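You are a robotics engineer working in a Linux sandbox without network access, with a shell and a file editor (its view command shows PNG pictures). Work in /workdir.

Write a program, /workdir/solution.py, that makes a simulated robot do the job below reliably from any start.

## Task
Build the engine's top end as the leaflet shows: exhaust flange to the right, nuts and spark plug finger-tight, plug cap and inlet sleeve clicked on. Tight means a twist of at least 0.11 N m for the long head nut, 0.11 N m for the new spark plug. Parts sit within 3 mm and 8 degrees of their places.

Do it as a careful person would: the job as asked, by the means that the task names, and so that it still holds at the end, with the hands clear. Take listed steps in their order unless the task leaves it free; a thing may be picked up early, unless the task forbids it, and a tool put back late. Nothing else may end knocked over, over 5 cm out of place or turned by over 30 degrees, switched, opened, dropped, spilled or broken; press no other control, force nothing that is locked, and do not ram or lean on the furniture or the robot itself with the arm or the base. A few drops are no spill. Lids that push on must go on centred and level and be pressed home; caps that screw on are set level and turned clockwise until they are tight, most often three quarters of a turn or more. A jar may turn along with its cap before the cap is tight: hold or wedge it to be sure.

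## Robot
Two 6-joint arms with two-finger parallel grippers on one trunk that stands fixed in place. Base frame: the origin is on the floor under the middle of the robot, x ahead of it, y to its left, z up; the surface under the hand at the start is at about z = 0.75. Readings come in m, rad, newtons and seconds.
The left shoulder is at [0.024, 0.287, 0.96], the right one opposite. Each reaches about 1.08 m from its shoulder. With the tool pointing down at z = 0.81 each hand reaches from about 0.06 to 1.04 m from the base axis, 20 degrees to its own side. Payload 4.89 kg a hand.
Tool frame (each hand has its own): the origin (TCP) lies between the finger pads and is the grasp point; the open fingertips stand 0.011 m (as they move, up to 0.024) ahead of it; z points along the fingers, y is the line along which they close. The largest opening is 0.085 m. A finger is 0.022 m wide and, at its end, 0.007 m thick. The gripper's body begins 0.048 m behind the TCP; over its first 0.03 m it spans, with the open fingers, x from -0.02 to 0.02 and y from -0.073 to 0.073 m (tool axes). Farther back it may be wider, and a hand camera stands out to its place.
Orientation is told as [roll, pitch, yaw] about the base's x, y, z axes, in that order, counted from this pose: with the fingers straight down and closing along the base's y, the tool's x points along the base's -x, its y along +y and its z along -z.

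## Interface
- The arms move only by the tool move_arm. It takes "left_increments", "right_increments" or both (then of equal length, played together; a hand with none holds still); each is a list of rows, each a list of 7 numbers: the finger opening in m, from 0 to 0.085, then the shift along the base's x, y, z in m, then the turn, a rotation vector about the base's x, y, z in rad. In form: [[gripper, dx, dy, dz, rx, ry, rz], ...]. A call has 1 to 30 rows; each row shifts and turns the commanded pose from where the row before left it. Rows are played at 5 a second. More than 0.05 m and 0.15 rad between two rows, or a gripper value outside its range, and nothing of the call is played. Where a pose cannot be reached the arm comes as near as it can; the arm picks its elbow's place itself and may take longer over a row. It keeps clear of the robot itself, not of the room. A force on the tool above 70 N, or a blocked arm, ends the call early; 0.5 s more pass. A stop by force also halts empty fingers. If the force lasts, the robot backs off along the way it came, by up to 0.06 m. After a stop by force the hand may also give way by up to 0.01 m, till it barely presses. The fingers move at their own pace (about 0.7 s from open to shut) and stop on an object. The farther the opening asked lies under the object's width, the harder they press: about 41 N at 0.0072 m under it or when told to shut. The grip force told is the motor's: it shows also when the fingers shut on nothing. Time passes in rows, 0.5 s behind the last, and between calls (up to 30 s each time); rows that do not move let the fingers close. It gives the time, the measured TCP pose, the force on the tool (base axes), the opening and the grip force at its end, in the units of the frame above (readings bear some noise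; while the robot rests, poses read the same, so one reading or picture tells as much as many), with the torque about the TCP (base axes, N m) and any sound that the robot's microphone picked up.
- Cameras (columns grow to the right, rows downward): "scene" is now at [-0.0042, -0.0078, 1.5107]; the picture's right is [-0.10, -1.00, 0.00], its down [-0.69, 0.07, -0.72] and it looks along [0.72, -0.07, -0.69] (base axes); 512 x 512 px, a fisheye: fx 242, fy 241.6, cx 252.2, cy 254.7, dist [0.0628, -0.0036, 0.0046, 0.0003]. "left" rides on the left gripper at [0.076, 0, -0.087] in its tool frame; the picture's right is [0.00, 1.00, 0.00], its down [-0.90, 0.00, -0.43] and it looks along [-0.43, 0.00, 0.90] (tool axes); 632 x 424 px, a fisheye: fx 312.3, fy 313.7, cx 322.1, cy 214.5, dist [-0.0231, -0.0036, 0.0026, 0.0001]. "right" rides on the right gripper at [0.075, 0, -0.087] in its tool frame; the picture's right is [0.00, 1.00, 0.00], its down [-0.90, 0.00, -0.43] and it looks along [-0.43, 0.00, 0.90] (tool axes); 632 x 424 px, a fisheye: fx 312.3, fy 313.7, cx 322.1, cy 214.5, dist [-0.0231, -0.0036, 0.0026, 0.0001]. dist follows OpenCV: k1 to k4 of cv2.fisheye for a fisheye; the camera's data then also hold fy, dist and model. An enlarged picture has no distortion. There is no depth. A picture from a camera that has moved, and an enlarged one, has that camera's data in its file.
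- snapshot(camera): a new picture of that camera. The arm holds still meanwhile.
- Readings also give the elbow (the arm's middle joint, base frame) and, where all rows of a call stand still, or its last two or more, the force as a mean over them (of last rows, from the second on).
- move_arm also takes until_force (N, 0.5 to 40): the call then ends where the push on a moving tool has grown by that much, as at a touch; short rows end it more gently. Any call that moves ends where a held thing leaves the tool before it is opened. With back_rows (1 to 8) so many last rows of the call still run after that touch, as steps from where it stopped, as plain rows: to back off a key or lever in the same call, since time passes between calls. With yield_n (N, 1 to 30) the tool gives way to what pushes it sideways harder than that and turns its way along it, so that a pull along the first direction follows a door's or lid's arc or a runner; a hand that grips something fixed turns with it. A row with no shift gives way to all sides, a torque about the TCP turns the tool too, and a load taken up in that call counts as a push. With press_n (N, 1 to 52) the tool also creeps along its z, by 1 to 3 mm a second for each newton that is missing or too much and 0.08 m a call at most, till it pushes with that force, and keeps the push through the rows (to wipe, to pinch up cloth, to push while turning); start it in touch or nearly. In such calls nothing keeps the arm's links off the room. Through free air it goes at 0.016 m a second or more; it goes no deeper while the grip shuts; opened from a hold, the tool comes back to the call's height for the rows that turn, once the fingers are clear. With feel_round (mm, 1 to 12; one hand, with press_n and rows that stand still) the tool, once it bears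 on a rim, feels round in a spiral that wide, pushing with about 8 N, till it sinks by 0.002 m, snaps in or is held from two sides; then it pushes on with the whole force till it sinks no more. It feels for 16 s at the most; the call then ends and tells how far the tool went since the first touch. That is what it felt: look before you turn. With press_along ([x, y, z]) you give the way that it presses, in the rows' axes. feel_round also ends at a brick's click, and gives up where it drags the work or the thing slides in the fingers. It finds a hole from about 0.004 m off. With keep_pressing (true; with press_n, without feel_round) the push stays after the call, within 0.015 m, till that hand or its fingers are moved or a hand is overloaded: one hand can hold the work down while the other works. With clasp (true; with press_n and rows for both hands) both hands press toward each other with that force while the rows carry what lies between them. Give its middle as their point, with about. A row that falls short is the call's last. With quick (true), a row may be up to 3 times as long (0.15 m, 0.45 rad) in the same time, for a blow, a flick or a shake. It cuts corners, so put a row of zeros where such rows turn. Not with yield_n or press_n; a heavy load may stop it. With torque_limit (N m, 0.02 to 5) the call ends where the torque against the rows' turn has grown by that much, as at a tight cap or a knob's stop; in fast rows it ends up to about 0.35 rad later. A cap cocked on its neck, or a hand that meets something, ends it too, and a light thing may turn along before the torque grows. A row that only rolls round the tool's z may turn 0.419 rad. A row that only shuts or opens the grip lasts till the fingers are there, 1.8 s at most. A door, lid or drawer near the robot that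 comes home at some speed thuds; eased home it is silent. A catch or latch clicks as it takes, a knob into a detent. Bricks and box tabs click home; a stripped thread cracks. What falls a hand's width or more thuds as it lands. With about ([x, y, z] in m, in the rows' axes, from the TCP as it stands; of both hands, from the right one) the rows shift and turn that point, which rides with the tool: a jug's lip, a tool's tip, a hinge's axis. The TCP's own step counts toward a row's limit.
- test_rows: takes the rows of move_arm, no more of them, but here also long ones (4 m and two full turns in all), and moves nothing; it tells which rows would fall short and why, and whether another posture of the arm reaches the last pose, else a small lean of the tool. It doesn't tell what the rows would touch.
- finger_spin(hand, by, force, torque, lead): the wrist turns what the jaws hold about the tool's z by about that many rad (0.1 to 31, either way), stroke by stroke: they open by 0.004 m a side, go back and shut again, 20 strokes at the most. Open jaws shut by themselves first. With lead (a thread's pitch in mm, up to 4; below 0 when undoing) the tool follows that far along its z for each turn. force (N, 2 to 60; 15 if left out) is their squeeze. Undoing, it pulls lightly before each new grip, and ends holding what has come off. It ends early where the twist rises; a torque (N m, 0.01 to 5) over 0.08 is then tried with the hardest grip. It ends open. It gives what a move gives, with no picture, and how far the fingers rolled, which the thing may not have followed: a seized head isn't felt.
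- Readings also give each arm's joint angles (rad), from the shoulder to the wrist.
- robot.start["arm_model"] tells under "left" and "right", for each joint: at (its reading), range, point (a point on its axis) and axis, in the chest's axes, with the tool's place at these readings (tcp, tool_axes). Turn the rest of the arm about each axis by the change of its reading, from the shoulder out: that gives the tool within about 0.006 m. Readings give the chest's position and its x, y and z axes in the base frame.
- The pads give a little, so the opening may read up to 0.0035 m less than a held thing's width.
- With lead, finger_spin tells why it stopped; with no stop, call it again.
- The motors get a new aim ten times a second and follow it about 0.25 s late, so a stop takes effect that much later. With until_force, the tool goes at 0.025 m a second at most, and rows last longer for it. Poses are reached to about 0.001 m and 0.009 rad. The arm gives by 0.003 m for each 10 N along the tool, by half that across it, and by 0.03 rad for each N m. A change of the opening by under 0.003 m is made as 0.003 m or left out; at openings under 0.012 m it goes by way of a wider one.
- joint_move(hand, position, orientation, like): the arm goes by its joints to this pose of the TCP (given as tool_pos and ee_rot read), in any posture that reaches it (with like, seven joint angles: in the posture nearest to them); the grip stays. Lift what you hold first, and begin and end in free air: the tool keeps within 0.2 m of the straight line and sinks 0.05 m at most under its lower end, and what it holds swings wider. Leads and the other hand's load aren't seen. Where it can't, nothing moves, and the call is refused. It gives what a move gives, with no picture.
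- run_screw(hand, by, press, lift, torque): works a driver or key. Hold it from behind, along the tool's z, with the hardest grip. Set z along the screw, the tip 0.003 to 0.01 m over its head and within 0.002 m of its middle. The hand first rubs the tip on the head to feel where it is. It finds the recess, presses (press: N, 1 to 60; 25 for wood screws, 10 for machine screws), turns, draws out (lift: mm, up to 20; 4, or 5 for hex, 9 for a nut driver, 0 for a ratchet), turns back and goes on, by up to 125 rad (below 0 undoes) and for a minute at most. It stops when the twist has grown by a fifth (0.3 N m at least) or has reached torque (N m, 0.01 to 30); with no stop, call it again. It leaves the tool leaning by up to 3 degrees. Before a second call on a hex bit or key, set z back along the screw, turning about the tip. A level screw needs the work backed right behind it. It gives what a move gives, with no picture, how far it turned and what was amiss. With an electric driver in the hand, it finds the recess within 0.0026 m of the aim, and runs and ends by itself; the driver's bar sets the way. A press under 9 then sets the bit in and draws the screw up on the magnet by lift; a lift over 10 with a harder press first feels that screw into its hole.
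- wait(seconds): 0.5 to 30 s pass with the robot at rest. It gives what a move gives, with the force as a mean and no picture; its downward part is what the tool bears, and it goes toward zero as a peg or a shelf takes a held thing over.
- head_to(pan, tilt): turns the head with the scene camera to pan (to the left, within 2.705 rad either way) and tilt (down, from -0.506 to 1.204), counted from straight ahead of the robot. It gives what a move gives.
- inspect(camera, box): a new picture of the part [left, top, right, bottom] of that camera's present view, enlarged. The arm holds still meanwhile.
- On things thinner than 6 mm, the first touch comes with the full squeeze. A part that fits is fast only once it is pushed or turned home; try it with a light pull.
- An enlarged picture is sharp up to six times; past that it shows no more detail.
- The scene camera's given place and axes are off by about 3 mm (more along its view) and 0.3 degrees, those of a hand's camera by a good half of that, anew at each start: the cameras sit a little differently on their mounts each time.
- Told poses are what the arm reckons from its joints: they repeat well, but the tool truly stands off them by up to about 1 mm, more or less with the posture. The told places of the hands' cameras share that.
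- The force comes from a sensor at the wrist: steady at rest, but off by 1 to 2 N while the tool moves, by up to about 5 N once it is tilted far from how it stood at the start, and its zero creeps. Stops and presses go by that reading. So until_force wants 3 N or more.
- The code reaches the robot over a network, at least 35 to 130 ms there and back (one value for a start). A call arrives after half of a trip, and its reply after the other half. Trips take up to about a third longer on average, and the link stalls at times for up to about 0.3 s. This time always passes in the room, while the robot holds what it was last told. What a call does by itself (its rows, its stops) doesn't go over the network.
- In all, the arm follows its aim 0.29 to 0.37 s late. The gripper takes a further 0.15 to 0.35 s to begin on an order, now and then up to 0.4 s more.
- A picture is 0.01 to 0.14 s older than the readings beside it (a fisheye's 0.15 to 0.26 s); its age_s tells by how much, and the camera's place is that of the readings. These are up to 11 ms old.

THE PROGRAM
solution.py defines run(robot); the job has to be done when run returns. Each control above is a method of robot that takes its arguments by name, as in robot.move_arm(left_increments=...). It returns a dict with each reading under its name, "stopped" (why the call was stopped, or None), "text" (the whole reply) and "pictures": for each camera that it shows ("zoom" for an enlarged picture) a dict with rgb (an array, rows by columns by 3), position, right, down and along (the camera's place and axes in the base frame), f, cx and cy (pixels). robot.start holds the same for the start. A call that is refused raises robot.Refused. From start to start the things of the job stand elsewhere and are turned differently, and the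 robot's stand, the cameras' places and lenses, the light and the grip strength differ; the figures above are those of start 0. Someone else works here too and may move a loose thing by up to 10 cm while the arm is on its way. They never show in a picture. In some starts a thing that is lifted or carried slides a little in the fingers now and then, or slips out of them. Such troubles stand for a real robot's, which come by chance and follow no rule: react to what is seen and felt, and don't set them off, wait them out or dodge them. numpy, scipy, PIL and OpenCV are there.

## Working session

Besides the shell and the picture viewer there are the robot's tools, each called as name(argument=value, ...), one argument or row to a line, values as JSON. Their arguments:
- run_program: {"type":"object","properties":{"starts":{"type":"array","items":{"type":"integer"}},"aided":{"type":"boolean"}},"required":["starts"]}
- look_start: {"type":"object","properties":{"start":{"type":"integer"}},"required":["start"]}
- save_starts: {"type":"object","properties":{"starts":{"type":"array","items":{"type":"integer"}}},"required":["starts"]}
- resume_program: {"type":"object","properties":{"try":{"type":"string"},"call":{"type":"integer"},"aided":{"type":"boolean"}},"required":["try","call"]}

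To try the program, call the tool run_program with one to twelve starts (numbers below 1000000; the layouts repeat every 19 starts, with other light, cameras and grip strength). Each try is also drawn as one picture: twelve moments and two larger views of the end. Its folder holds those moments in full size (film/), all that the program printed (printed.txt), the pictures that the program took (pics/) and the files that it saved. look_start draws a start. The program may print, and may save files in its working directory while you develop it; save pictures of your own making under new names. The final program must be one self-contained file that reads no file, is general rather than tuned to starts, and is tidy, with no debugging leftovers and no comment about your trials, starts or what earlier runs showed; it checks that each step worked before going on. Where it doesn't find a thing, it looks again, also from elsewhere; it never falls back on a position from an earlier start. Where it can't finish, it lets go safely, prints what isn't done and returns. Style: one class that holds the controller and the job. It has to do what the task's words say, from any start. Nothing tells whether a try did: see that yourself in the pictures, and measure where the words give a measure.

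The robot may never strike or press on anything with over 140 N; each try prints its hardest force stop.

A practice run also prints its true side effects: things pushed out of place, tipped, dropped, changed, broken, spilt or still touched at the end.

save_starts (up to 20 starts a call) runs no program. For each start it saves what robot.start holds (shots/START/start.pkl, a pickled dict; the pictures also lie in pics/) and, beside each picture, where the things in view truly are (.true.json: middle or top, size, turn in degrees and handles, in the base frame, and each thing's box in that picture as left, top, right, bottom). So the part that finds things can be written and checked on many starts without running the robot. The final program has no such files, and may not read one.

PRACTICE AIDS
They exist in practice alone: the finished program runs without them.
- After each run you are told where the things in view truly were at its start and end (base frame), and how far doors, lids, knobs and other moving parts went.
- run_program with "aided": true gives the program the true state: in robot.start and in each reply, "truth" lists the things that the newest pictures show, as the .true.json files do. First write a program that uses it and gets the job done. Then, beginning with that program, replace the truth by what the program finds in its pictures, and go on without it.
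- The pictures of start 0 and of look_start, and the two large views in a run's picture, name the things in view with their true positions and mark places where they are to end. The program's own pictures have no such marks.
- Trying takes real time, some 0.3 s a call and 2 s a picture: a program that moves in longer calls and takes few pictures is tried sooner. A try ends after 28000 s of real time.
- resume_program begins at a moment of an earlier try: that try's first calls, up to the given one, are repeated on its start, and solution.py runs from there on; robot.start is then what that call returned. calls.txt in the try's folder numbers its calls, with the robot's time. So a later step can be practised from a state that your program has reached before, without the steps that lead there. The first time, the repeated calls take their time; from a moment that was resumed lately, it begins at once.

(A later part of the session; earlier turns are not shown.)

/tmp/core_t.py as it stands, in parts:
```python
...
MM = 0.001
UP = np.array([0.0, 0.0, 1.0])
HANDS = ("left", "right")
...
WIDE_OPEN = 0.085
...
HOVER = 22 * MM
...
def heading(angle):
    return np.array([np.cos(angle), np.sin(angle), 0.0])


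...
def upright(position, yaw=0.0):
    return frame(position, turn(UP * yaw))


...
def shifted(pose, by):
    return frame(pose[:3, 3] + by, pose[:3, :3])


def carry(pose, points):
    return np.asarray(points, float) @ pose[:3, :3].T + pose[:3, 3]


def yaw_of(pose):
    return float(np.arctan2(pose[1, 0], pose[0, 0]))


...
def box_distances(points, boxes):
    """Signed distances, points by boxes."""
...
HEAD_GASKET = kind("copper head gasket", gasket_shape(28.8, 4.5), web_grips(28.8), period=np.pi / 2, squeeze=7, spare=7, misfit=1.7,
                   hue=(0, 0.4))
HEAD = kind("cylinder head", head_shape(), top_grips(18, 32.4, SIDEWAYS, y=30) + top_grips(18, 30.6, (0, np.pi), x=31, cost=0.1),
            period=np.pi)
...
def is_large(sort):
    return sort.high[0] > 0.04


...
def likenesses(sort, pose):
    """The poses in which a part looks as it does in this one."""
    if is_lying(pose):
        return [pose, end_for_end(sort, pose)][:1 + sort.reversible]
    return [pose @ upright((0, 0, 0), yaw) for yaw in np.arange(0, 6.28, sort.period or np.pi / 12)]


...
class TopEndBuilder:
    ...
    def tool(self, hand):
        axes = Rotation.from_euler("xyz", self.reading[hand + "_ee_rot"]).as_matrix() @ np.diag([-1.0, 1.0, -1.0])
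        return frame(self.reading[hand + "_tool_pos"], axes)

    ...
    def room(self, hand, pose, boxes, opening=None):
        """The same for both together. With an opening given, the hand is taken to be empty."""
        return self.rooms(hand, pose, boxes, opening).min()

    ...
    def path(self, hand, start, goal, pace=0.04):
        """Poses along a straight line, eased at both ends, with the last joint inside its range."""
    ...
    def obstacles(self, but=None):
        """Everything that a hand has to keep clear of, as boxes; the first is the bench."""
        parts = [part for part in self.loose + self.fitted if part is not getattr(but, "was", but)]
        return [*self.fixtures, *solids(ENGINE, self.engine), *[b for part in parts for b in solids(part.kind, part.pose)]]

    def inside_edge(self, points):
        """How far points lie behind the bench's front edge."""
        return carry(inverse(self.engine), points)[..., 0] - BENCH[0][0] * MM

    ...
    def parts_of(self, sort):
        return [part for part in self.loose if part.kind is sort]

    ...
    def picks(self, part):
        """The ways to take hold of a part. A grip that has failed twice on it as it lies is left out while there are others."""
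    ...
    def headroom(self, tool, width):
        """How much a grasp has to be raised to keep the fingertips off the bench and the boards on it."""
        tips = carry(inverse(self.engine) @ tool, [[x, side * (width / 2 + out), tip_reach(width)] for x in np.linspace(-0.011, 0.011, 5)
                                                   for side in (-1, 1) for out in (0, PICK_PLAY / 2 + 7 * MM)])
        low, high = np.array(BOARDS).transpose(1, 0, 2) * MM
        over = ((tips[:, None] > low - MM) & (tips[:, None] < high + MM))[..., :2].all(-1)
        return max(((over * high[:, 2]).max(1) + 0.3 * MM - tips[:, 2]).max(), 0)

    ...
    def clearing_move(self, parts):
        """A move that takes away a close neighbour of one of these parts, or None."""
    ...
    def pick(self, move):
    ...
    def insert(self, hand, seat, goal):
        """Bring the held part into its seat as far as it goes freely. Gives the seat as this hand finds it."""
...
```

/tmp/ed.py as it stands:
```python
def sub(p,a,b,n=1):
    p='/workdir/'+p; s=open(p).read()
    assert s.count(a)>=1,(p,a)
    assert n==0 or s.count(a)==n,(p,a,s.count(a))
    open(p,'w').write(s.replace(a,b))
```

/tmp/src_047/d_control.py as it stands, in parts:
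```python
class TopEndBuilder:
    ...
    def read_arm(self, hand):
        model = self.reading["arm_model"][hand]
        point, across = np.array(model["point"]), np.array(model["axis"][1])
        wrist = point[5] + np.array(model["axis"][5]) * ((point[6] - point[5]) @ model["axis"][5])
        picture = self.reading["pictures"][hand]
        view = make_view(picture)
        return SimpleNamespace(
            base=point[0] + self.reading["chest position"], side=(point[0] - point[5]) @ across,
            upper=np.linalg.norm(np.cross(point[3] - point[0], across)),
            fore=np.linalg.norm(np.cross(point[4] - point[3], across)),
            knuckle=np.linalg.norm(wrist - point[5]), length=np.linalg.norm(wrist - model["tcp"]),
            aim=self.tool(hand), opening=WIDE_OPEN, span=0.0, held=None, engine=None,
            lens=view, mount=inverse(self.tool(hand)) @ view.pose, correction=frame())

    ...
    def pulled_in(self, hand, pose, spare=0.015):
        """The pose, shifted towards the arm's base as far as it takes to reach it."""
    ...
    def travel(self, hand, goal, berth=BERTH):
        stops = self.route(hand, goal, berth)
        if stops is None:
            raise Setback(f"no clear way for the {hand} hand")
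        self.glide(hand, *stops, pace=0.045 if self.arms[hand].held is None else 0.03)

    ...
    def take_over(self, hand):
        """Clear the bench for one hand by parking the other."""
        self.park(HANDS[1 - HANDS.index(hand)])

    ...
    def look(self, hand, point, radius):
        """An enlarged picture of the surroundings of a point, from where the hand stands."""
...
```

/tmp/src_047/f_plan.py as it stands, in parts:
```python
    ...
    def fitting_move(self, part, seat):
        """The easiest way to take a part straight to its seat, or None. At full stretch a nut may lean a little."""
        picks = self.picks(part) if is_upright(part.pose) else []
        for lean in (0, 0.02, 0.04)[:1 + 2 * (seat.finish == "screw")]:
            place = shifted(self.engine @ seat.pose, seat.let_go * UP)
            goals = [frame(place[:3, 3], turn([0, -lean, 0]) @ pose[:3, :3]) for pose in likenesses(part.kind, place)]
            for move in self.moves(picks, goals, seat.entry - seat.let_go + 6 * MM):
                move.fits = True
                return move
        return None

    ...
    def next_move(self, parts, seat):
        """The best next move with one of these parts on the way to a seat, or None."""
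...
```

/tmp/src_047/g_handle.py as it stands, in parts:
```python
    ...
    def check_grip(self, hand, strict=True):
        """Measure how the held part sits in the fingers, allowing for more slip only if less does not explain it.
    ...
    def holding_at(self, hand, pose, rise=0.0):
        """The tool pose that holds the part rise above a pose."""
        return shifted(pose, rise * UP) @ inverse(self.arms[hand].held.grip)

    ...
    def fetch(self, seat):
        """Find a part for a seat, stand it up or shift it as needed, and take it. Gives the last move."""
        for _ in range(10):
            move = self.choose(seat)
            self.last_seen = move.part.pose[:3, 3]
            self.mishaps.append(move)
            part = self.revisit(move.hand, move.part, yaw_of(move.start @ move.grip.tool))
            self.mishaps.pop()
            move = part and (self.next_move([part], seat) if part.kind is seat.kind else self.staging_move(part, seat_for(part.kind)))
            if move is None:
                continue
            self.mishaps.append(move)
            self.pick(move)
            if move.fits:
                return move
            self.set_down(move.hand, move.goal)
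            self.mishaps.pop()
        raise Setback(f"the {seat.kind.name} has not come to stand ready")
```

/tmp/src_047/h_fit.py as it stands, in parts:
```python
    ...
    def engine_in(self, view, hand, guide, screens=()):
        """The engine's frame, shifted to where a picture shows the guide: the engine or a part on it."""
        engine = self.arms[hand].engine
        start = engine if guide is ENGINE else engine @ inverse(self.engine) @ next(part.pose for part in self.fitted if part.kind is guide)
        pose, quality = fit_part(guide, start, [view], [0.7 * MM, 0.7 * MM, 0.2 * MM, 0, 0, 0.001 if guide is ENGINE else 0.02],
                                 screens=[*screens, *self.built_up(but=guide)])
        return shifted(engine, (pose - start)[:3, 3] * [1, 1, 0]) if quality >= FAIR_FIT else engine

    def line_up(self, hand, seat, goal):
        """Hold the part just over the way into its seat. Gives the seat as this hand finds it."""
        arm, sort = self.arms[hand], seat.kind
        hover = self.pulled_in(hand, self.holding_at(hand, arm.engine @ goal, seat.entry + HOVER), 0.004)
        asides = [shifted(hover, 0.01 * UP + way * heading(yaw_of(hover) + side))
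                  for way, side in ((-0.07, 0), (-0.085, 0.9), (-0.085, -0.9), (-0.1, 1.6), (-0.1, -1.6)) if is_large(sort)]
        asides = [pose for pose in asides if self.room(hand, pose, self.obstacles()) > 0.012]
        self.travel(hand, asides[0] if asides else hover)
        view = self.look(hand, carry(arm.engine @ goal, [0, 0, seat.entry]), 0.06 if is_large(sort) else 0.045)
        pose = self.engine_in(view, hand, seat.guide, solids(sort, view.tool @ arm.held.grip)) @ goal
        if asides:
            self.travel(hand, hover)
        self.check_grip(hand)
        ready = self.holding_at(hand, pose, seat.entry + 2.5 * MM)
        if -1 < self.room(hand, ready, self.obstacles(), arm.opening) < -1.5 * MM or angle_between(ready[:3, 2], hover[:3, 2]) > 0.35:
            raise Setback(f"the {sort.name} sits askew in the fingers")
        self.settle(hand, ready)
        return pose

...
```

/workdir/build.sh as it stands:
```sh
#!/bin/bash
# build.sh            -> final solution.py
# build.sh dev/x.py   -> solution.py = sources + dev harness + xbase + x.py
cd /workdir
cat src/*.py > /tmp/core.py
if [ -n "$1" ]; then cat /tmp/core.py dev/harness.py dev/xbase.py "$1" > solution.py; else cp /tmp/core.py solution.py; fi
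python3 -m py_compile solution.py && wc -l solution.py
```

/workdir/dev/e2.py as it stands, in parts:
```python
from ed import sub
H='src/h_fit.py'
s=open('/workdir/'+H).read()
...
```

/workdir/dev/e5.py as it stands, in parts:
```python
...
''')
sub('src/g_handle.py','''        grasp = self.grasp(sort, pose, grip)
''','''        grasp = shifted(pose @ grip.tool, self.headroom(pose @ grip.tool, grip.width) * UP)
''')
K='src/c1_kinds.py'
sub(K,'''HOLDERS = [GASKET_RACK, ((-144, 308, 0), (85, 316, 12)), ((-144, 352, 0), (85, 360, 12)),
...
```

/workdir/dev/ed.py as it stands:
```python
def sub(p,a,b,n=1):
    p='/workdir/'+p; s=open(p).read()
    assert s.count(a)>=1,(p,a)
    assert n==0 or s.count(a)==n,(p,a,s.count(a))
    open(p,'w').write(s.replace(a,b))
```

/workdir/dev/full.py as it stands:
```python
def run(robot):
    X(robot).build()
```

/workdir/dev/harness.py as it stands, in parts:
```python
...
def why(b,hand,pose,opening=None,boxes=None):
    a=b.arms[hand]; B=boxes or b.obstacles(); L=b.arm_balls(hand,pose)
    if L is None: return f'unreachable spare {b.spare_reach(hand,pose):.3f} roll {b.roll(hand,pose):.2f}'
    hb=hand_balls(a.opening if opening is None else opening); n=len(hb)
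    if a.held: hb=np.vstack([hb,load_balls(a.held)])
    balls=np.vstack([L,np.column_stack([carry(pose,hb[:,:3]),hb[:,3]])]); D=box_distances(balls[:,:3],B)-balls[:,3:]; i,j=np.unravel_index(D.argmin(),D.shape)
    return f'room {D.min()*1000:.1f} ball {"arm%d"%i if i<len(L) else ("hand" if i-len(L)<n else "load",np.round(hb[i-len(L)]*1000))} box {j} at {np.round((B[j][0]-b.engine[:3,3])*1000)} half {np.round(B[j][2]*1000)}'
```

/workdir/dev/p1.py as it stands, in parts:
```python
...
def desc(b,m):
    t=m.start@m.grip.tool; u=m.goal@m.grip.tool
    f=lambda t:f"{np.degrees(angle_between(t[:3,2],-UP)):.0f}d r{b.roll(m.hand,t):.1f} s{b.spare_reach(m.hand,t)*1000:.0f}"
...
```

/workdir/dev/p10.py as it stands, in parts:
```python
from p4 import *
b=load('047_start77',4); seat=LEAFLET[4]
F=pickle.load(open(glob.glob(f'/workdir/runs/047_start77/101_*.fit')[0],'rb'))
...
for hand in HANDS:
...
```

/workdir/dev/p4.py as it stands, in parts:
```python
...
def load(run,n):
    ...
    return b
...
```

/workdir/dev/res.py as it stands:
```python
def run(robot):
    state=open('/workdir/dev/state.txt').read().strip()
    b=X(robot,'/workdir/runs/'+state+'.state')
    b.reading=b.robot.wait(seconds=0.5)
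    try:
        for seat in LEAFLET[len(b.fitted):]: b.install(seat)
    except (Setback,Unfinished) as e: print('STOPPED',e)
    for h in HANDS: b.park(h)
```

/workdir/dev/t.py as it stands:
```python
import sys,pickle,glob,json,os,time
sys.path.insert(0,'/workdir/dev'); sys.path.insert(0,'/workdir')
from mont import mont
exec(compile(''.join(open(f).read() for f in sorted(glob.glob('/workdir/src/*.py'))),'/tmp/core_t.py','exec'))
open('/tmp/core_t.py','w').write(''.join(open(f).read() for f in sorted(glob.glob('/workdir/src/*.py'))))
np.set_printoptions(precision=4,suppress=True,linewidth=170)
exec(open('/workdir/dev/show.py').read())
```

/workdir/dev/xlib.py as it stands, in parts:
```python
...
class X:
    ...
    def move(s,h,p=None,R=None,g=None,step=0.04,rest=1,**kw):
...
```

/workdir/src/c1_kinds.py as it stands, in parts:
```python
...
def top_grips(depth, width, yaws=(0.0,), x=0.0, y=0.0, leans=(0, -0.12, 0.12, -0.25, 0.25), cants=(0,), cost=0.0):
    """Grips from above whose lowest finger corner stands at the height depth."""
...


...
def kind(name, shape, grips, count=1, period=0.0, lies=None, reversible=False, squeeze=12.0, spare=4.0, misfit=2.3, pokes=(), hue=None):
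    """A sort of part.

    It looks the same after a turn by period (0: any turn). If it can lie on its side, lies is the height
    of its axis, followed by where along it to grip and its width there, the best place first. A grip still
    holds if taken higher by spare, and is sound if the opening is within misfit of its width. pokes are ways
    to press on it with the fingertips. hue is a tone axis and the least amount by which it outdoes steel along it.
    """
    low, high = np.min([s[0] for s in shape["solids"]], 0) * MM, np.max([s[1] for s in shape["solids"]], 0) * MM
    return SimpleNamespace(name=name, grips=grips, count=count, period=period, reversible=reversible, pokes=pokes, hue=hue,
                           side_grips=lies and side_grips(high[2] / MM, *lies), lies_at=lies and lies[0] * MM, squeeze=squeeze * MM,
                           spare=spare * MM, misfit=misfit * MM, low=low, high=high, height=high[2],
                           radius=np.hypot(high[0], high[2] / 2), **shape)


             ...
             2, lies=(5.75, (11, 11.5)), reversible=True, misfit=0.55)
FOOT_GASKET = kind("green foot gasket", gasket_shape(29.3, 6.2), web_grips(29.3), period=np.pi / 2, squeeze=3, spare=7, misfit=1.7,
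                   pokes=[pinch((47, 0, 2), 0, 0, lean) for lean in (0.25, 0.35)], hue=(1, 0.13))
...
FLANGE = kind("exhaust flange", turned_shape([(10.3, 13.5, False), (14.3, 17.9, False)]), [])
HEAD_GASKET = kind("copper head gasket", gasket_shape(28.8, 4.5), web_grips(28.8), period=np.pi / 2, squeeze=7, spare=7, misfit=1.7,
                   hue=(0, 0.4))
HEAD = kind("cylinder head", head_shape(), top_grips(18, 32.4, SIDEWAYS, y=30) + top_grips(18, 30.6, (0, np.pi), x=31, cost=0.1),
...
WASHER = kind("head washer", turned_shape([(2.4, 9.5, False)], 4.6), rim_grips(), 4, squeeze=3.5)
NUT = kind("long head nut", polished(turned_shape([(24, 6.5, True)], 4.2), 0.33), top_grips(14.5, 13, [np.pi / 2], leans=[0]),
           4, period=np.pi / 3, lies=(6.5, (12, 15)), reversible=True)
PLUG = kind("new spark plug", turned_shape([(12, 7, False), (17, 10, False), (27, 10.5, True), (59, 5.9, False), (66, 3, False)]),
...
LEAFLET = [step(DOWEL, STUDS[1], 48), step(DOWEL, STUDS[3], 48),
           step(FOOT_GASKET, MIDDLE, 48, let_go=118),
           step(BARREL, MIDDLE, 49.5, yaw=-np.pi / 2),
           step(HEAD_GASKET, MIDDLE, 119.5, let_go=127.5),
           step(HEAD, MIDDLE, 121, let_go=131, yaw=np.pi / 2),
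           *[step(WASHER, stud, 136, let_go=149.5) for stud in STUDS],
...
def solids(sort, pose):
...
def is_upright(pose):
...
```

```bash
cd /workdir; python3 - <<'E'
import sys; sys.path.insert(0,'/workdir/dev')
from ed import sub
sub('src/c1_kinds.py','squeeze=3, spare=7, misfit=1.7,','squeeze=3, misfit=1.7,')
sub('src/c1_kinds.py','squeeze=7, spare=7, misfit=1.7,\n                   hue=(0, 0.4))','squeeze=7, misfit=1.7, hue=(0, 0.4))')
E
grep -n "spare" src/*.py | grep -v spare_reach; cd dev; cat > p12.py <<'E'
# coverage of flat gaskets
from p4 import *
RUNS={int(os.path.dirname(f).split('start')[1])%19:os.path.basename(os.path.dirname(f)) for f in sorted(glob.glob('/workdir/runs/04[67]*/n0.state'))}
rng=np.random.default_rng(int(sys.argv[1]))
def corners(sort,pose):
    return np.vstack([m+(np.array(list(itertools.product((-1,-.5,0,.5,1),repeat=3)))*h*[.9,.9,1])@a.T for m,a,h,_ in solids(sort,pose)])
t0=time.time(); n=bad=0
while time.time()-t0<float(sys.argv[2]):
    s=int(rng.integers(19)); b=load(RUNS[s],0); last=int(rng.choice([2,4])); seat=LEAFLET[last]; sort=seat.kind
    if not b.parts_of(sort): continue
    part=b.parts_of(sort)[0]
    b.fitted=[SimpleNamespace(kind=q.kind,pose=b.engine@q.pose) for q in LEAFLET[:last]]
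    later=[q.kind for q in LEAFLET[last+1:]]
    b.loose=[p for p in b.loose if p is part or p.kind in later]
    pose=b.engine@upright([rng.uniform(-.15,.16),rng.uniform(0,.28),0],rng.uniform(0,6.28))
    P=corners(sort,pose)
    if box_distances(P,b.obstacles(but=part)[1:]).min()<0 or b.inside_edge(P).min()<0: continue
    part.pose=pose; picks=b.picks(part); n+=1
    if not picks: bad+=1; print(s,sort.name,np.round((pose[:3,3]-b.engine[:3,3])*1000),bool(b.clearing_move([part])),flush=True)
print(n,bad)
E
(python3 p12.py 1 100 > /tmp/a.txt 2>&1 & python3 p12.py 2 100 > /tmp/b.txt 2>&1; wait); cat /tmp/a.txt /tmp/b.txt
```

```text
src/c1_kinds.py:114:def pinch(point, width, yaw=0.0, lean=0.0, cant=0.0, cost=0.0, spare=np.inf):
src/c1_kinds.py:115:    """A grip: the tool in the part's frame, with the middle of the fingertips at a point. It fails if raised by spare."""
src/c1_kinds.py:117:    return SimpleNamespace(tool=tips @ frame([0, 0, -tip_reach(width * MM)]), width=width * MM, spare=spare * MM,
src/c1_kinds.py:135:        grips += [pinch((-depth(slant), 0, along), width, np.pi, slant - np.pi / 2, cost=rank, spare=depth(slant) + 2)
src/c1_kinds.py:139:        grip = pinch((aside, 0, -depth(slant)), length, lean=slant, cost=3 + abs(aside) / 20, spare=depth(slant) + 2)
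src/c1_kinds.py:175:def kind(name, shape, grips, count=1, period=0.0, lies=None, reversible=False, squeeze=12.0, spare=4.0, misfit=2.3, pokes=(), hue=None):
src/c1_kinds.py:180:    holds if taken higher by spare, and is sound if the opening is within misfit of its width. pokes are ways
src/c1_kinds.py:186:                           spare=spare * MM, misfit=misfit * MM, low=low, high=high, height=high[2],
src/d_control.py:73:    def pulled_in(self, hand, pose, spare=0.015):
src/d_control.py:178:        for rise, spare, detour, inward in itertools.product(np.arange(0, 0.33, 0.025), (0.015, 0.09), (None, 0.0, 0.08), {0, lack(start)}):
src/d_control.py:180:            raised = [self.pulled_in(hand, shifted(pose, [by, 0, height - pose[2, 3]]), spare) if height > pose[2, 3] + 0.003 else pose
src/d_control.py:183:                raised.insert(1, self.pulled_in(hand, frame((raised[0] + raised[1])[:3, 3] / 2 - [detour, 0, 0], start[:3, :3]), spare))
src/f_plan.py:13:        return (0.5 * np.exp(-room / (6 * MM)) + 0.6 * np.exp(-spare / 0.015)
src/f_plan.py:22:            spare = min(sort.spare, grip.spare)
src/f_plan.py:23:            grasps = [(pose, shifted(pose @ grip.tool, rise * UP), rise / spare) for pose, rise in rises if rise < spare]
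14 copper head gasket [139. 125.   0.] True
2 copper head gasket [150.  92.   0.] True
10 copper head gasket [157. 260.   0.] True
15 copper head gasket [127.  26.   0.] False
1 green foot gasket [131. 103.   0.] True
7 green foot gasket [131.  39.   0.] False
11 copper head gasket [126.  39.   0.] False
12 green foot gasket [147. 186.   0.] True
3 green foot gasket [143.  17.   0.] False
0 copper head gasket [130.  14.   0.] False
12 green foot gasket [153. 273.   0.] False
13 copper head gasket [123.  43.   0.] False
0 green foot gasket [137.  30.   0.] False
17 green foot gasket [145. 105.   0.] True
12 copper head gasket [158. 254.   0.] False
12 green foot gasket [147. 244.   0.] False
7 copper head gasket [158. 240.   0.] True
18 green foot gasket [126. 118.   0.] True
9 copper head gasket [151. 102.   0.] True
12 copper head gasket [147. 232.   0.] True
12 green foot gasket [158. 231.   0.] False
7 green foot gasket [136.  35.   0.] False
382 22
10 green foot gasket [150. 265.   0.] True
12 copper head gasket [158. 276.   0.] False
2 green foot gasket [136. 108.   0.] True
7 copper head gasket [158. 256.   0.] True
17 copper head gasket [132.  80.   0.] True
1 green foot gasket [139. 146.   0.] True
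7 green foot gasket [159. 275.   0.] True
17 copper head gasket [138.  32.   0.] False
17 green foot gasket [134.  29.   0.] False
17 copper head gasket [153. 124.   0.] True
10 copper head gasket [142. 271.   0.] True
16 green foot gasket [134.   4.   0.] True
10 copper head gasket [149. 274.   0.] True
7 green foot gasket [140.  52.   0.] False
14 green foot gasket [140. 120.   0.] True
5 green foot gasket [123.  10.   0.] False
13 copper head gasket [131.  20.   0.] False
392 17
```

```bash
cd /workdir; python3 - <<'E'
import sys; sys.path.insert(0,'/workdir/dev')
from ed import sub
f='src/c1_kinds.py'
sub(f,'cost=0.0, spare=np.inf):','cost=0.0, spare=4.0):')
sub(f,'spare=spare * MM,\n                           cost=cost + abs(lean) + abs(cant))','spare=min(spare, 4) * MM,\n                           cost=cost + abs(lean) + abs(cant))')
sub(f,'squeeze=12.0, spare=4.0, misfit','squeeze=12.0, misfit')
sub(f,'''A grip still
    holds if taken higher by spare, and is sound if the opening is within misfit of its width. pokes are ways
    to press on it with the fingertips. hue is a tone axis and the least amount by which it outdoes steel along it.''',
'''A grip is
    sound if the opening is within misfit of its width. pokes are ways to press on it with the fingertips.
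    hue is a tone axis and the least amount by which it outdoes steel along it.''')
sub(f,'''                           spare=spare * MM, misfit=misfit * MM, low=low, high=high, height=high[2],
                           radius=np.hypot(high[0], high[2] / 2), **shape)''','''                           misfit=misfit * MM, low=low, high=high, height=high[2], radius=np.hypot(high[0], high[2] / 2), **shape)''')
sub('src/f_plan.py','''            spare = min(sort.spare, grip.spare)
            grasps = [(pose, shifted(pose @ grip.tool, rise * UP), rise / spare) for pose, rise in rises if rise < spare]''',
'''            grasps = [(pose, shifted(pose @ grip.tool, rise * UP), rise / grip.spare) for pose, rise in rises if rise < grip.spare]''')
# leaning grips on a standing nut, for moving it only
sub(f,'''top_grips(14.5, 13, [np.pi / 2], leans=[0]),
           4,''','''top_grips(14.5, 13, [np.pi / 2], leans=(0, -0.3, 0.3)),
           4,''')
sub('src/f_plan.py','''        """The easiest way to take a part straight to its seat, or None. At full stretch a nut may lean a little."""
        picks = self.picks(part) if is_upright(part.pose) else []
''','''        """The easiest way to take a part straight to its seat, or None.

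        What is to be screwed has to be held in line with the tool; at full stretch it may lean a little.
        """
        picks = self.picks(part) if is_upright(part.pose) else []
        picks = [pick for pick in picks if seat.finish != "screw" or pick.grip.tool[2, 2] < -0.999]
''')
E
cd dev; cat >> p10.py <<'E'
t0=time.time(); m=b.next_move([part],seat); print(m and desc(b,m)); m=b.clearing_move([part]); print(m and (m.part.kind.name,desc(b,m)),time.time()-t0)
m.part.pose=m.goal; m=b.next_move([part],seat); print(m and desc(b,m))
E
python3 p10.py | tail -5
```

```text
r 1.25 0 [ 0.1  0.6 -0.8] room -12.4 ball ('hand', array([ -5., -64., -71.,  11.])) box 53 at [ 0.  0. 82.] half [52. 52. 32.] 2.8
[]
None
('cylinder head', 'l c0.0 w32/41 [0d r-0.0 s130]>[0d r-0.1 s175] [ 10. 200.]') 1.2033169269561768
None
```

```bash
cd /workdir/dev; cat >> p10.py <<'E'
b.loose=[p for p in b.loose if p.kind is not HEAD]
for hand in HANDS:
  for pose in likenesses(HEAD_GASKET,part.pose):
    for g in HEAD_GASKET.grips[-4:]:
        t=pose@g.tool; h=b.headroom(t,g.width); t=shifted(t,h*UP)
        print(hand[0],round(g.cost,2),round(h*1000,1),np.round(t[:3,2],1),why(b,hand,t,g.width+.0045,b.obstacles(but=part)[1:]),round(b.room(hand,t,b.obstacles(but=part)[:1],g.width+.0045)*1000,1))
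print(len(b.picks(part)))
E
python3 p10.py | tail -33; python3 p10.py | head -1
```

```text
l 0.8 0 [ 0.7 -0.1 -0.7] room -25.7 ball ('hand', array([   0.,    0., -118.,   39.])) box 48 at [ 0.  0. 82.] half [52. 52. 32.] 2.9
l 1.25 0 [ 0.6 -0.1 -0.8] room -23.7 ball ('hand', array([   0.,    0., -118.,   39.])) box 48 at [ 0.  0. 82.] half [52. 52. 32.] 2.8
l 0.8 0 [-0.7  0.1 -0.7] unreachable spare -0.226 roll 0.13 -1000.0
l 1.25 0 [-0.6  0.1 -0.8] unreachable spare -0.188 roll 0.16 -1000.0
l 0.8 0 [ 0.1  0.7 -0.7] unreachable spare -0.123 roll -1.08 -1000.0
l 1.25 0 [ 0.1  0.6 -0.8] unreachable spare -0.106 roll -1.16 -1000.0
l 0.8 0 [-0.1 -0.7 -0.7] unreachable spare -0.002 roll 1.56 -1000.0
l 1.25 0 [-0.1 -0.6 -0.8] unreachable spare -0.007 roll 1.60 -1000.0
l 0.8 0 [-0.7  0.1 -0.7] unreachable spare -0.206 roll 0.09 -1000.0
l 1.25 0 [-0.6  0.1 -0.8] unreachable spare -0.167 roll 0.10 -1000.0
l 0.8 0 [ 0.7 -0.1 -0.7] unreachable spare 0.143 roll -3.01 -1000.0
l 1.25 0 [ 0.6 -0.1 -0.8] unreachable spare 0.127 roll -3.00 -1000.0
l 0.8 0 [-0.1 -0.7 -0.7] room -40.4 ball arm4 box 8 at [208. 980. 375.] half [ 242.  520. 1125.] 2.9
l 1.25 0 [-0.1 -0.6 -0.8] room -14.7 ball arm4 box 8 at [208. 980. 375.] half [ 242.  520. 1125.] 2.8
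l 0.8 0 [ 0.1  0.7 -0.7] unreachable spare -0.059 roll -1.04 -1000.0
l 1.25 0 [ 0.1  0.6 -0.8] unreachable spare -0.041 roll -1.13 -1000.0
r 0.8 0 [ 0.7 -0.1 -0.7] room -37.5 ball arm3 box 48 at [ 0.  0. 82.] half [52. 52. 32.] 2.9
r 1.25 0 [ 0.6 -0.1 -0.8] room -23.7 ball arm3 box 20 at [-33. -32.  77.] half [ 4.  4. 76.] 2.8
r 0.8 0 [-0.7  0.1 -0.7] unreachable spare -0.199 roll -0.24 -1000.0
r 1.25 0 [-0.6  0.1 -0.8] unreachable spare -0.163 roll -0.29 -1000.0
r 0.8 0 [ 0.1  0.7 -0.7] room -14.9 ball ('hand', array([  5.,  64., -71.,  11.])) box 9 at [256.  14. 131.] half [152. 212.   5.] 2.9
r 1.25 0 [ 0.1  0.6 -0.8] room -14.2 ball ('hand', array([ -5.,  64., -71.,  11.])) box 9 at [256.  14. 131.] half [152. 212.   5.] 2.8
r 0.8 0 [-0.1 -0.7 -0.7] unreachable spare -0.183 roll 0.81 -1000.0
r 1.25 0 [-0.1 -0.6 -0.8] unreachable spare -0.158 roll 0.90 -1000.0
r 0.8 0 [-0.7  0.1 -0.7] unreachable spare -0.234 roll -0.29 -1000.0
r 1.25 0 [-0.6  0.1 -0.8] unreachable spare -0.198 roll -0.34 -1000.0
r 0.8 0 [ 0.7 -0.1 -0.7] room -63.2 ball arm3 box 49 at [ 0.  0. 85.] half [45. 45. 35.] 2.9
r 1.25 0 [ 0.6 -0.1 -0.8] room -54.5 ball arm3 box 20 at [-33. -32.  77.] half [ 4.  4. 76.] 2.8
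r 0.8 0 [-0.1 -0.7 -0.7] unreachable spare -0.129 roll 0.77 -1000.0
r 1.25 0 [-0.1 -0.6 -0.8] unreachable spare -0.102 roll 0.86 -1000.0
r 0.8 0 [ 0.1  0.7 -0.7] room -23.7 ball ('hand', array([ -5., -64., -71.,  11.])) box 48 at [ 0.  0. 82.] half [52. 52. 32.] 2.9
r 1.25 0 [ 0.1  0.6 -0.8] room -12.4 ball ('hand', array([ -5., -64., -71.,  11.])) box 48 at [ 0.  0. 82.] half [52. 52. 32.] 2.8
0
[ 0.7743 -0.07    0.7503] [132.3  92.2   0.8] 83.98443417810405 sheet [180.  20.   0.]
```

```bash
cd /workdir; python3 - <<'E'
import sys; sys.path.insert(0,'/workdir/dev')
from ed import sub
f='src/h_fit.py'
sub(f,'''    def line_up(self, hand, seat, goal):
        """Hold the part just over the way into its seat. Gives the seat as this hand finds it."""
        arm, sort = self.arms[hand], seat.kind
        hover = self.pulled_in(hand, self.holding_at(hand, arm.engine @ goal, seat.entry + HOVER), 0.004)
        asides = [shifted(hover, 0.01 * UP + way * heading(yaw_of(hover) + side))
                  for way, side in ((-0.07, 0), (-0.085, 0.9), (-0.085, -0.9), (-0.1, 1.6), (-0.1, -1.6)) if is_large(sort)]
        asides = [pose for pose in asides if self.room(hand, pose, self.obstacles()) > 0.012]
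        self.travel(hand, asides[0] if asides else hover)
        view = self.look(hand, carry(arm.engine @ goal, [0, 0, seat.entry]), 0.06 if is_large(sort) else 0.045)
        pose = self.engine_in(view, hand, seat.guide, solids(sort, view.tool @ arm.held.grip)) @ goal
        if asides:
            self.travel(hand, hover)
        self.check_grip(hand)
''','''    def take_bearings(self, move, seat):
        """Measure the engine from where the hand will come with a part that is large enough to hide it."""
        hand, arm = move.hand, self.arms[move.hand]
        self.take_over(hand)
        arm.opening = WIDE_OPEN
        self.travel(hand, self.pulled_in(hand, shifted(move.goal @ move.grip.tool, (seat.entry - seat.let_go + HOVER + 0.01) * UP), 0.004))
        arm.bearings = self.engine_in(self.look(hand, carry(arm.engine @ seat.pose, [0, 0, seat.entry]), 0.06), hand, seat.guide)

    def line_up(self, hand, seat, goal):
        """Hold the part just over the way into its seat. Gives the seat as this hand finds it."""
        arm, sort = self.arms[hand], seat.kind
        hover = self.pulled_in(hand, self.holding_at(hand, arm.engine @ goal, seat.entry + HOVER), 0.004)
        self.travel(hand, hover)
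        if not is_large(sort):
            view = self.look(hand, carry(arm.engine @ goal, [0, 0, seat.entry]), 0.045)
            arm.bearings = self.engine_in(view, hand, seat.guide, solids(sort, view.tool @ arm.held.grip))
        pose = arm.bearings @ goal
        self.check_grip(hand)
''')
sub('src/d_control.py','held=None, engine=None,','held=None, engine=None, bearings=None,')
sub('src/g_handle.py','''            self.mishaps.append(move)
            self.pick(move)
''','''            self.mishaps.append(move)
            if move.fits and is_large(seat.kind):
                self.take_bearings(move, seat)
            self.pick(move)
''')
E
grep -h "fit .*_engine_in" runs/047_start7[2-6]/printed.txt | head -60; grep -A28 "===== 5 " runs/047_start72/printed.txt
```

```text
    fit 015_engine_engine_in q 0.71 d [-1.1 -0.7  0. ] t [-0.  0.  0.]
    fit 020_engine_engine_in q 0.79 d [ 0.9  0.7 -0.1] t [-0.  0. -0.]
    fit 026_engine_engine_in q 0.84 d [ 1.   0.5 -0. ] t [ 0.  0. -0.]
    fit 031_engine_engine_in q 0.74 d [-0.5 -0.8 -0.1] t [-0.  0.  0.]
    fit 051_engine_engine_in q 0.78 d [ 0.1 -0.9 -0. ] t [-0. -0. -0.]
    fit 075_engine_engine_in q 0.59 d [-0.4  0.4  0.1] t [-0.  0.  0.]
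    fit 078_engine_engine_in q 0.70 d [-0.6  0.8 -0.1] t [-0. -0. -0.]
    fit 088_engine_engine_in q 0.70 d [0.4 0.8 0. ] t [-0.  0. -0.]
    fit 091_engine_engine_in q 0.68 d [-0.2  0.7  0. ] t [-0.  0.  0.]
    fit 101_engine_engine_in q 0.60 d [-0.2  0.5  0. ] t [-0.  0.  0.]
    fit 104_engine_engine_in q 0.75 d [-0.5  0.8 -0. ] t [-0.  0. -0.]
    fit 111_engine_engine_in q 0.80 d [-0.2  0.5  0.1] t [ 0. -0. -0.]
    fit 114_engine_engine_in q 0.70 d [-0.2  0.7  0. ] t [-0. -0.  0.]
    fit 121_engine_engine_in q 0.68 d [-0.7  0.6 -0. ] t [-0. -0.  0.]
    fit 124_engine_engine_in q 0.77 d [ 0.8 -0.7  0.1] t [ 0.  0. -0.]
    fit 130_engine_engine_in q 0.82 d [ 0.8  1.1 -0. ] t [-0.  0. -0.]
    fit 133_engine_engine_in q 0.82 d [1.  0.8 0.1] t [-0.  0.  0.]
    fit 142_engine_engine_in q 0.86 d [-0.4  0.6  0. ] t [-0.  0. -0.]
    fit 145_engine_engine_in q 0.79 d [-0.8  0.7  0. ] t [-0.  0.  0.]
    fit 154_engine_engine_in q 0.95 d [1.  0.4 0. ] t [-0.  0.  0.]
    fit 157_engine_engine_in q 0.78 d [-0.8 -0.9  0.1] t [-0.  0. -0.]
    fit 173_engine_engine_in q 0.90 d [-0.9  0.  -0. ] t [-0.  0.  0.]
    fit 178_engine_engine_in q 0.72 d [ 0.9 -0.9  0.1] t [ 0. -0. -0.]
    fit 194_engine_engine_in q 0.72 d [-1.  -0.1  0. ] t [-0. -0. -0.]
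    fit 199_engine_engine_in q 0.77 d [-0.7  0.6  0.1] t [-0.  0. -0.]
    fit 213_engine_engine_in q 0.83 d [-1.  0.  0.] t [-0. -0.  0.]
    fit 218_engine_engine_in q 0.73 d [0.9 0.7 0. ] t [-0.  0.  0.]
    fit 232_engine_engine_in q 0.82 d [-0.9 -0.1 -0. ] t [0. 0. 0.]
    fit 237_engine_engine_in q 0.85 d [-0.6 -0.9  0. ] t [-0.  0.  0.]
    fit 242_engine_engine_in q 0.93 d [ 0.4 -1.2  0. ] t [-0. -0. -0.]
    fit 255_head_engine_in q 0.72 d [-0.2  1.2  0. ] t [0. 0. 1.]
    fit 259_head_engine_in q 0.67 d [0.1 0.9 0. ] t [-0.  -0.   0.5]
    fit 270_plug_engine_in q 0.70 d [-0.4  1.2 -0. ] t [-0. -0. -0.]
    fit 273_plug_engine_in q 0.62 d [0.  1.1 0. ] t [ 0.   0.  -0.1]
    fit 275_plug_engine_in q 0.55 d [0.4 0.9 0. ] t [ 0.  -0.  -0.1]
    fit 281_engine_engine_in q 0.72 d [0.1 0.6 0. ] t [ 0.  0. -0.]
    fit 284_engine_engine_in q 1.00 d [-0.5  1.2 -0. ] t [ 0.  0. -0.]
    fit 288_engine_engine_in q 1.00 d [-0.8  1.1 -0.1] t [ 0.  0. -0.]
    fit 015_engine_engine_in q 0.74 d [ 0.   0.9 -0. ] t [ 0. -0. -0.]
    fit 020_engine_engine_in q 0.77 d [ 0.3 -0.4 -0. ] t [-0.  0. -0.]
    fit 040_engine_engine_in q 0.83 d [ 0.8 -0.2 -0.1] t [-0.  0. -0.]
    fit 046_engine_engine_in q 0.83 d [-0.1 -0.6 -0. ] t [ 0.  0. -0.]
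    fit 051_engine_engine_in q 0.71 d [-0.1  0.6 -0.1] t [-0.  0.  0.]
    fit 057_engine_engine_in q 0.38 d [ 0.3 -0.2  0.1] t [ 0. -0. -0.]
    fit 060_engine_engine_in q 0.77 d [ 1.4 -0.4  0.2] t [-0. -0. -0.]
    fit 105_engine_engine_in q 0.74 d [ 1.2 -0.5  0.1] t [-0.  0.  0.]
    fit 108_engine_engine_in q 0.79 d [1.5 0.1 0.2] t [-0.  0.  0.]
    fit 118_engine_engine_in q 0.48 d [ 1.3 -0.9  0. ] t [-0.  0.  0.]
    fit 121_engine_engine_in q 0.86 d [ 1.4 -0.   0.1] t [-0.  0.  0.]
    fit 128_engine_engine_in q 0.88 d [ 1.3 -0.2  0.1] t [-0.  0.  0.]
    fit 131_engine_engine_in q 0.85 d [ 1.2 -0.4  0.1] t [0. 0. 0.]
    fit 138_engine_engine_in q 0.58 d [ 0.4 -0.4 -0. ] t [ 0.  0. -0.]
    fit 141_engine_engine_in q 0.86 d [-0.7 -0.5  0. ] t [-0.  0. -0.]
    fit 146_engine_engine_in q 0.77 d [-0.3 -1.   0. ] t [-0.  0.  0.]
    fit 151_engine_engine_in q 0.84 d [-0.8  0.3  0.1] t [-0. -0. -0.]
    fit 159_engine_engine_in q 0.83 d [ 0.5 -1.   0. ] t [ 0. -0.  0.]
    fit 162_engine_engine_in q 0.77 d [-0.1 -0.5 -0. ] t [-0.  0. -0.]
    fit 171_engine_engine_in q 0.71 d [0.6 0.2 0. ] t [-0.  0. -0.]
    fit 174_engine_engine_in q 0.75 d [0.6 0.5 0.1] t [-0.  0.  0.]
    fit 183_engine_engine_in q 0.84 d [ 0.3 -0.7  0. ] t [ 0.  0. -0.]
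===== 5 cylinder head
    stock 106 at [ 60. 198.] + -
    fit 107_head_measure q 0.84 d [ 0.7 -2.2  0.9] t [ 0.  -0.  -0.7]
    fit 108_head_measure q 0.68 d [ 0.7 -2.2  0.9] t [-0.  -0.  -0.7]
  pick cylinder head left at [ 58.4 195.9  15.9] lean 0 w 32/41 cost 0.4 -> seat
    fit 109_head_measure q 0.76 d [0.1 0.4 0.4] t [-0.  -0.   0.1]
 432.9 #182 l until_force=6: tcp [ 28.4 201.3  42.9] F [-0.3 -0.7  0.2] gap 42.0/0.1 
 436.1 #184 l jaws 20.4: tcp [ 28.4 201.3  41.9] F [-0.8  0.  -0.1] gap 32.4/40.9 
    fit 110_head_check_grip q 0.73 d [0.2 0.6 0.2] t [ 0.1 -0.1 -0. ]
    fit 111_engine_engine_in q 0.80 d [-0.2  0.5  0.1] t [ 0. -0. -0.]
    fit 112_head_check_grip q 0.71 d [ 0.2 -0.2  0.2] t [0.1 0.1 0.1]
 447.7 #192 l settled [-0.1 -0.2 -0.2]: tcp [-29.8  -0.1 196.6] part [  0.3  -0.  155.7] F [ 0.2 -0.2 -4.7] gap 32.4/40.5 
 450.3 #193 l until_force=5: tcp [-29.1   0.2 172. ] part [  1.    0.3 131.1] F [-0.1 -0.4 -4.5] gap 32.4/41.6 
    fit 113_head_check_grip q 0.67 d [-0.1  0.  -0.1] t [ 0.1 -0.   0. ]
 452.2 #195 l jaws 37.4: tcp [-29.1   0.2 172.4] part [  1.1   0.3 131.6] F [ 0.2 -0.2 -0.1] gap 37.2/0.1 
    fit 114_engine_engine_in q 0.70 d [-0.2  0.7  0. ] t [-0. -0.  0.]
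    fit 115_head_fit_in_seat q 0.65 d [-0.2  0.   0.1] t [ 0.1 -0.4  0.1]
    fit 116_head_fit_in_seat q 0.67 d [-0.2  0.  -3.7] t [ 0.  -0.3  0.1]
  SEAT cylinder head (array([-0.1,  0.1,  0.1]), np.float64(0.4))
STATE n6 call 198 clock 456.0
===== 6 head washer
    stock 117 at [  15. -149.] + nut[119, -220]1.2 nut[126, -209]1.0 - nut[-38, -200]1.3
    fit 118_washer_measure q 0.71 d [-0.2 -0.2 -0. ] t [-0.  0. -0.]
  pick head washer right at [  14.3 -147.2   13.2] lean 0 w 19/28 cost 0.6 -> seat
    fit 119_washer_measure q 0.89 d [-0.2  0.2 -0.2] t [-0.  0. -0.]
 482.6 #206 r until_force=6: tcp [  21.8 -147.1   32.7] F [0.7 0.  0.4] gap 28.1/0.1 
 485.6 #208 r jaws 15.5: tcp [  21.8 -147.1   32.7] F [ 0.5 -0.3  0.5] gap 18.7/19.0 
    fit 120_washer_check_grip q 0.82 d [-0.1 -0.4  0.1] t [-0.   0.2 -0. ]
    fit 121_engine_engine_in q 0.68 d [-0.7  0.6 -0. ] t [-0. -0.  0.]
```

```bash
cd /workdir; ./build.sh dev/full.py; cd dev; timeout 250 python3 p1.py q 9 13 2>&1 | tail -30
```

```text
2091 solution.py
== start 9 [0.776  0.0302]
 nut      r c0.7 w13/22 [0d r-0.2 s42]>[1d r1.1 s13] [33. 32.] 0.0s
   stage plug     r c2.9 w24/33 [25d r-2.9 s233]>[65d r2.2 s321] [-110. -240.] 0.3s
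   t 21
== start 13 [0.8261 0.0296]
 nut      r c0.8 w13/22 [0d r0.4 s231]>[2d r1.2 s9] [ 32. -33.] 0.1s
   t 19
```

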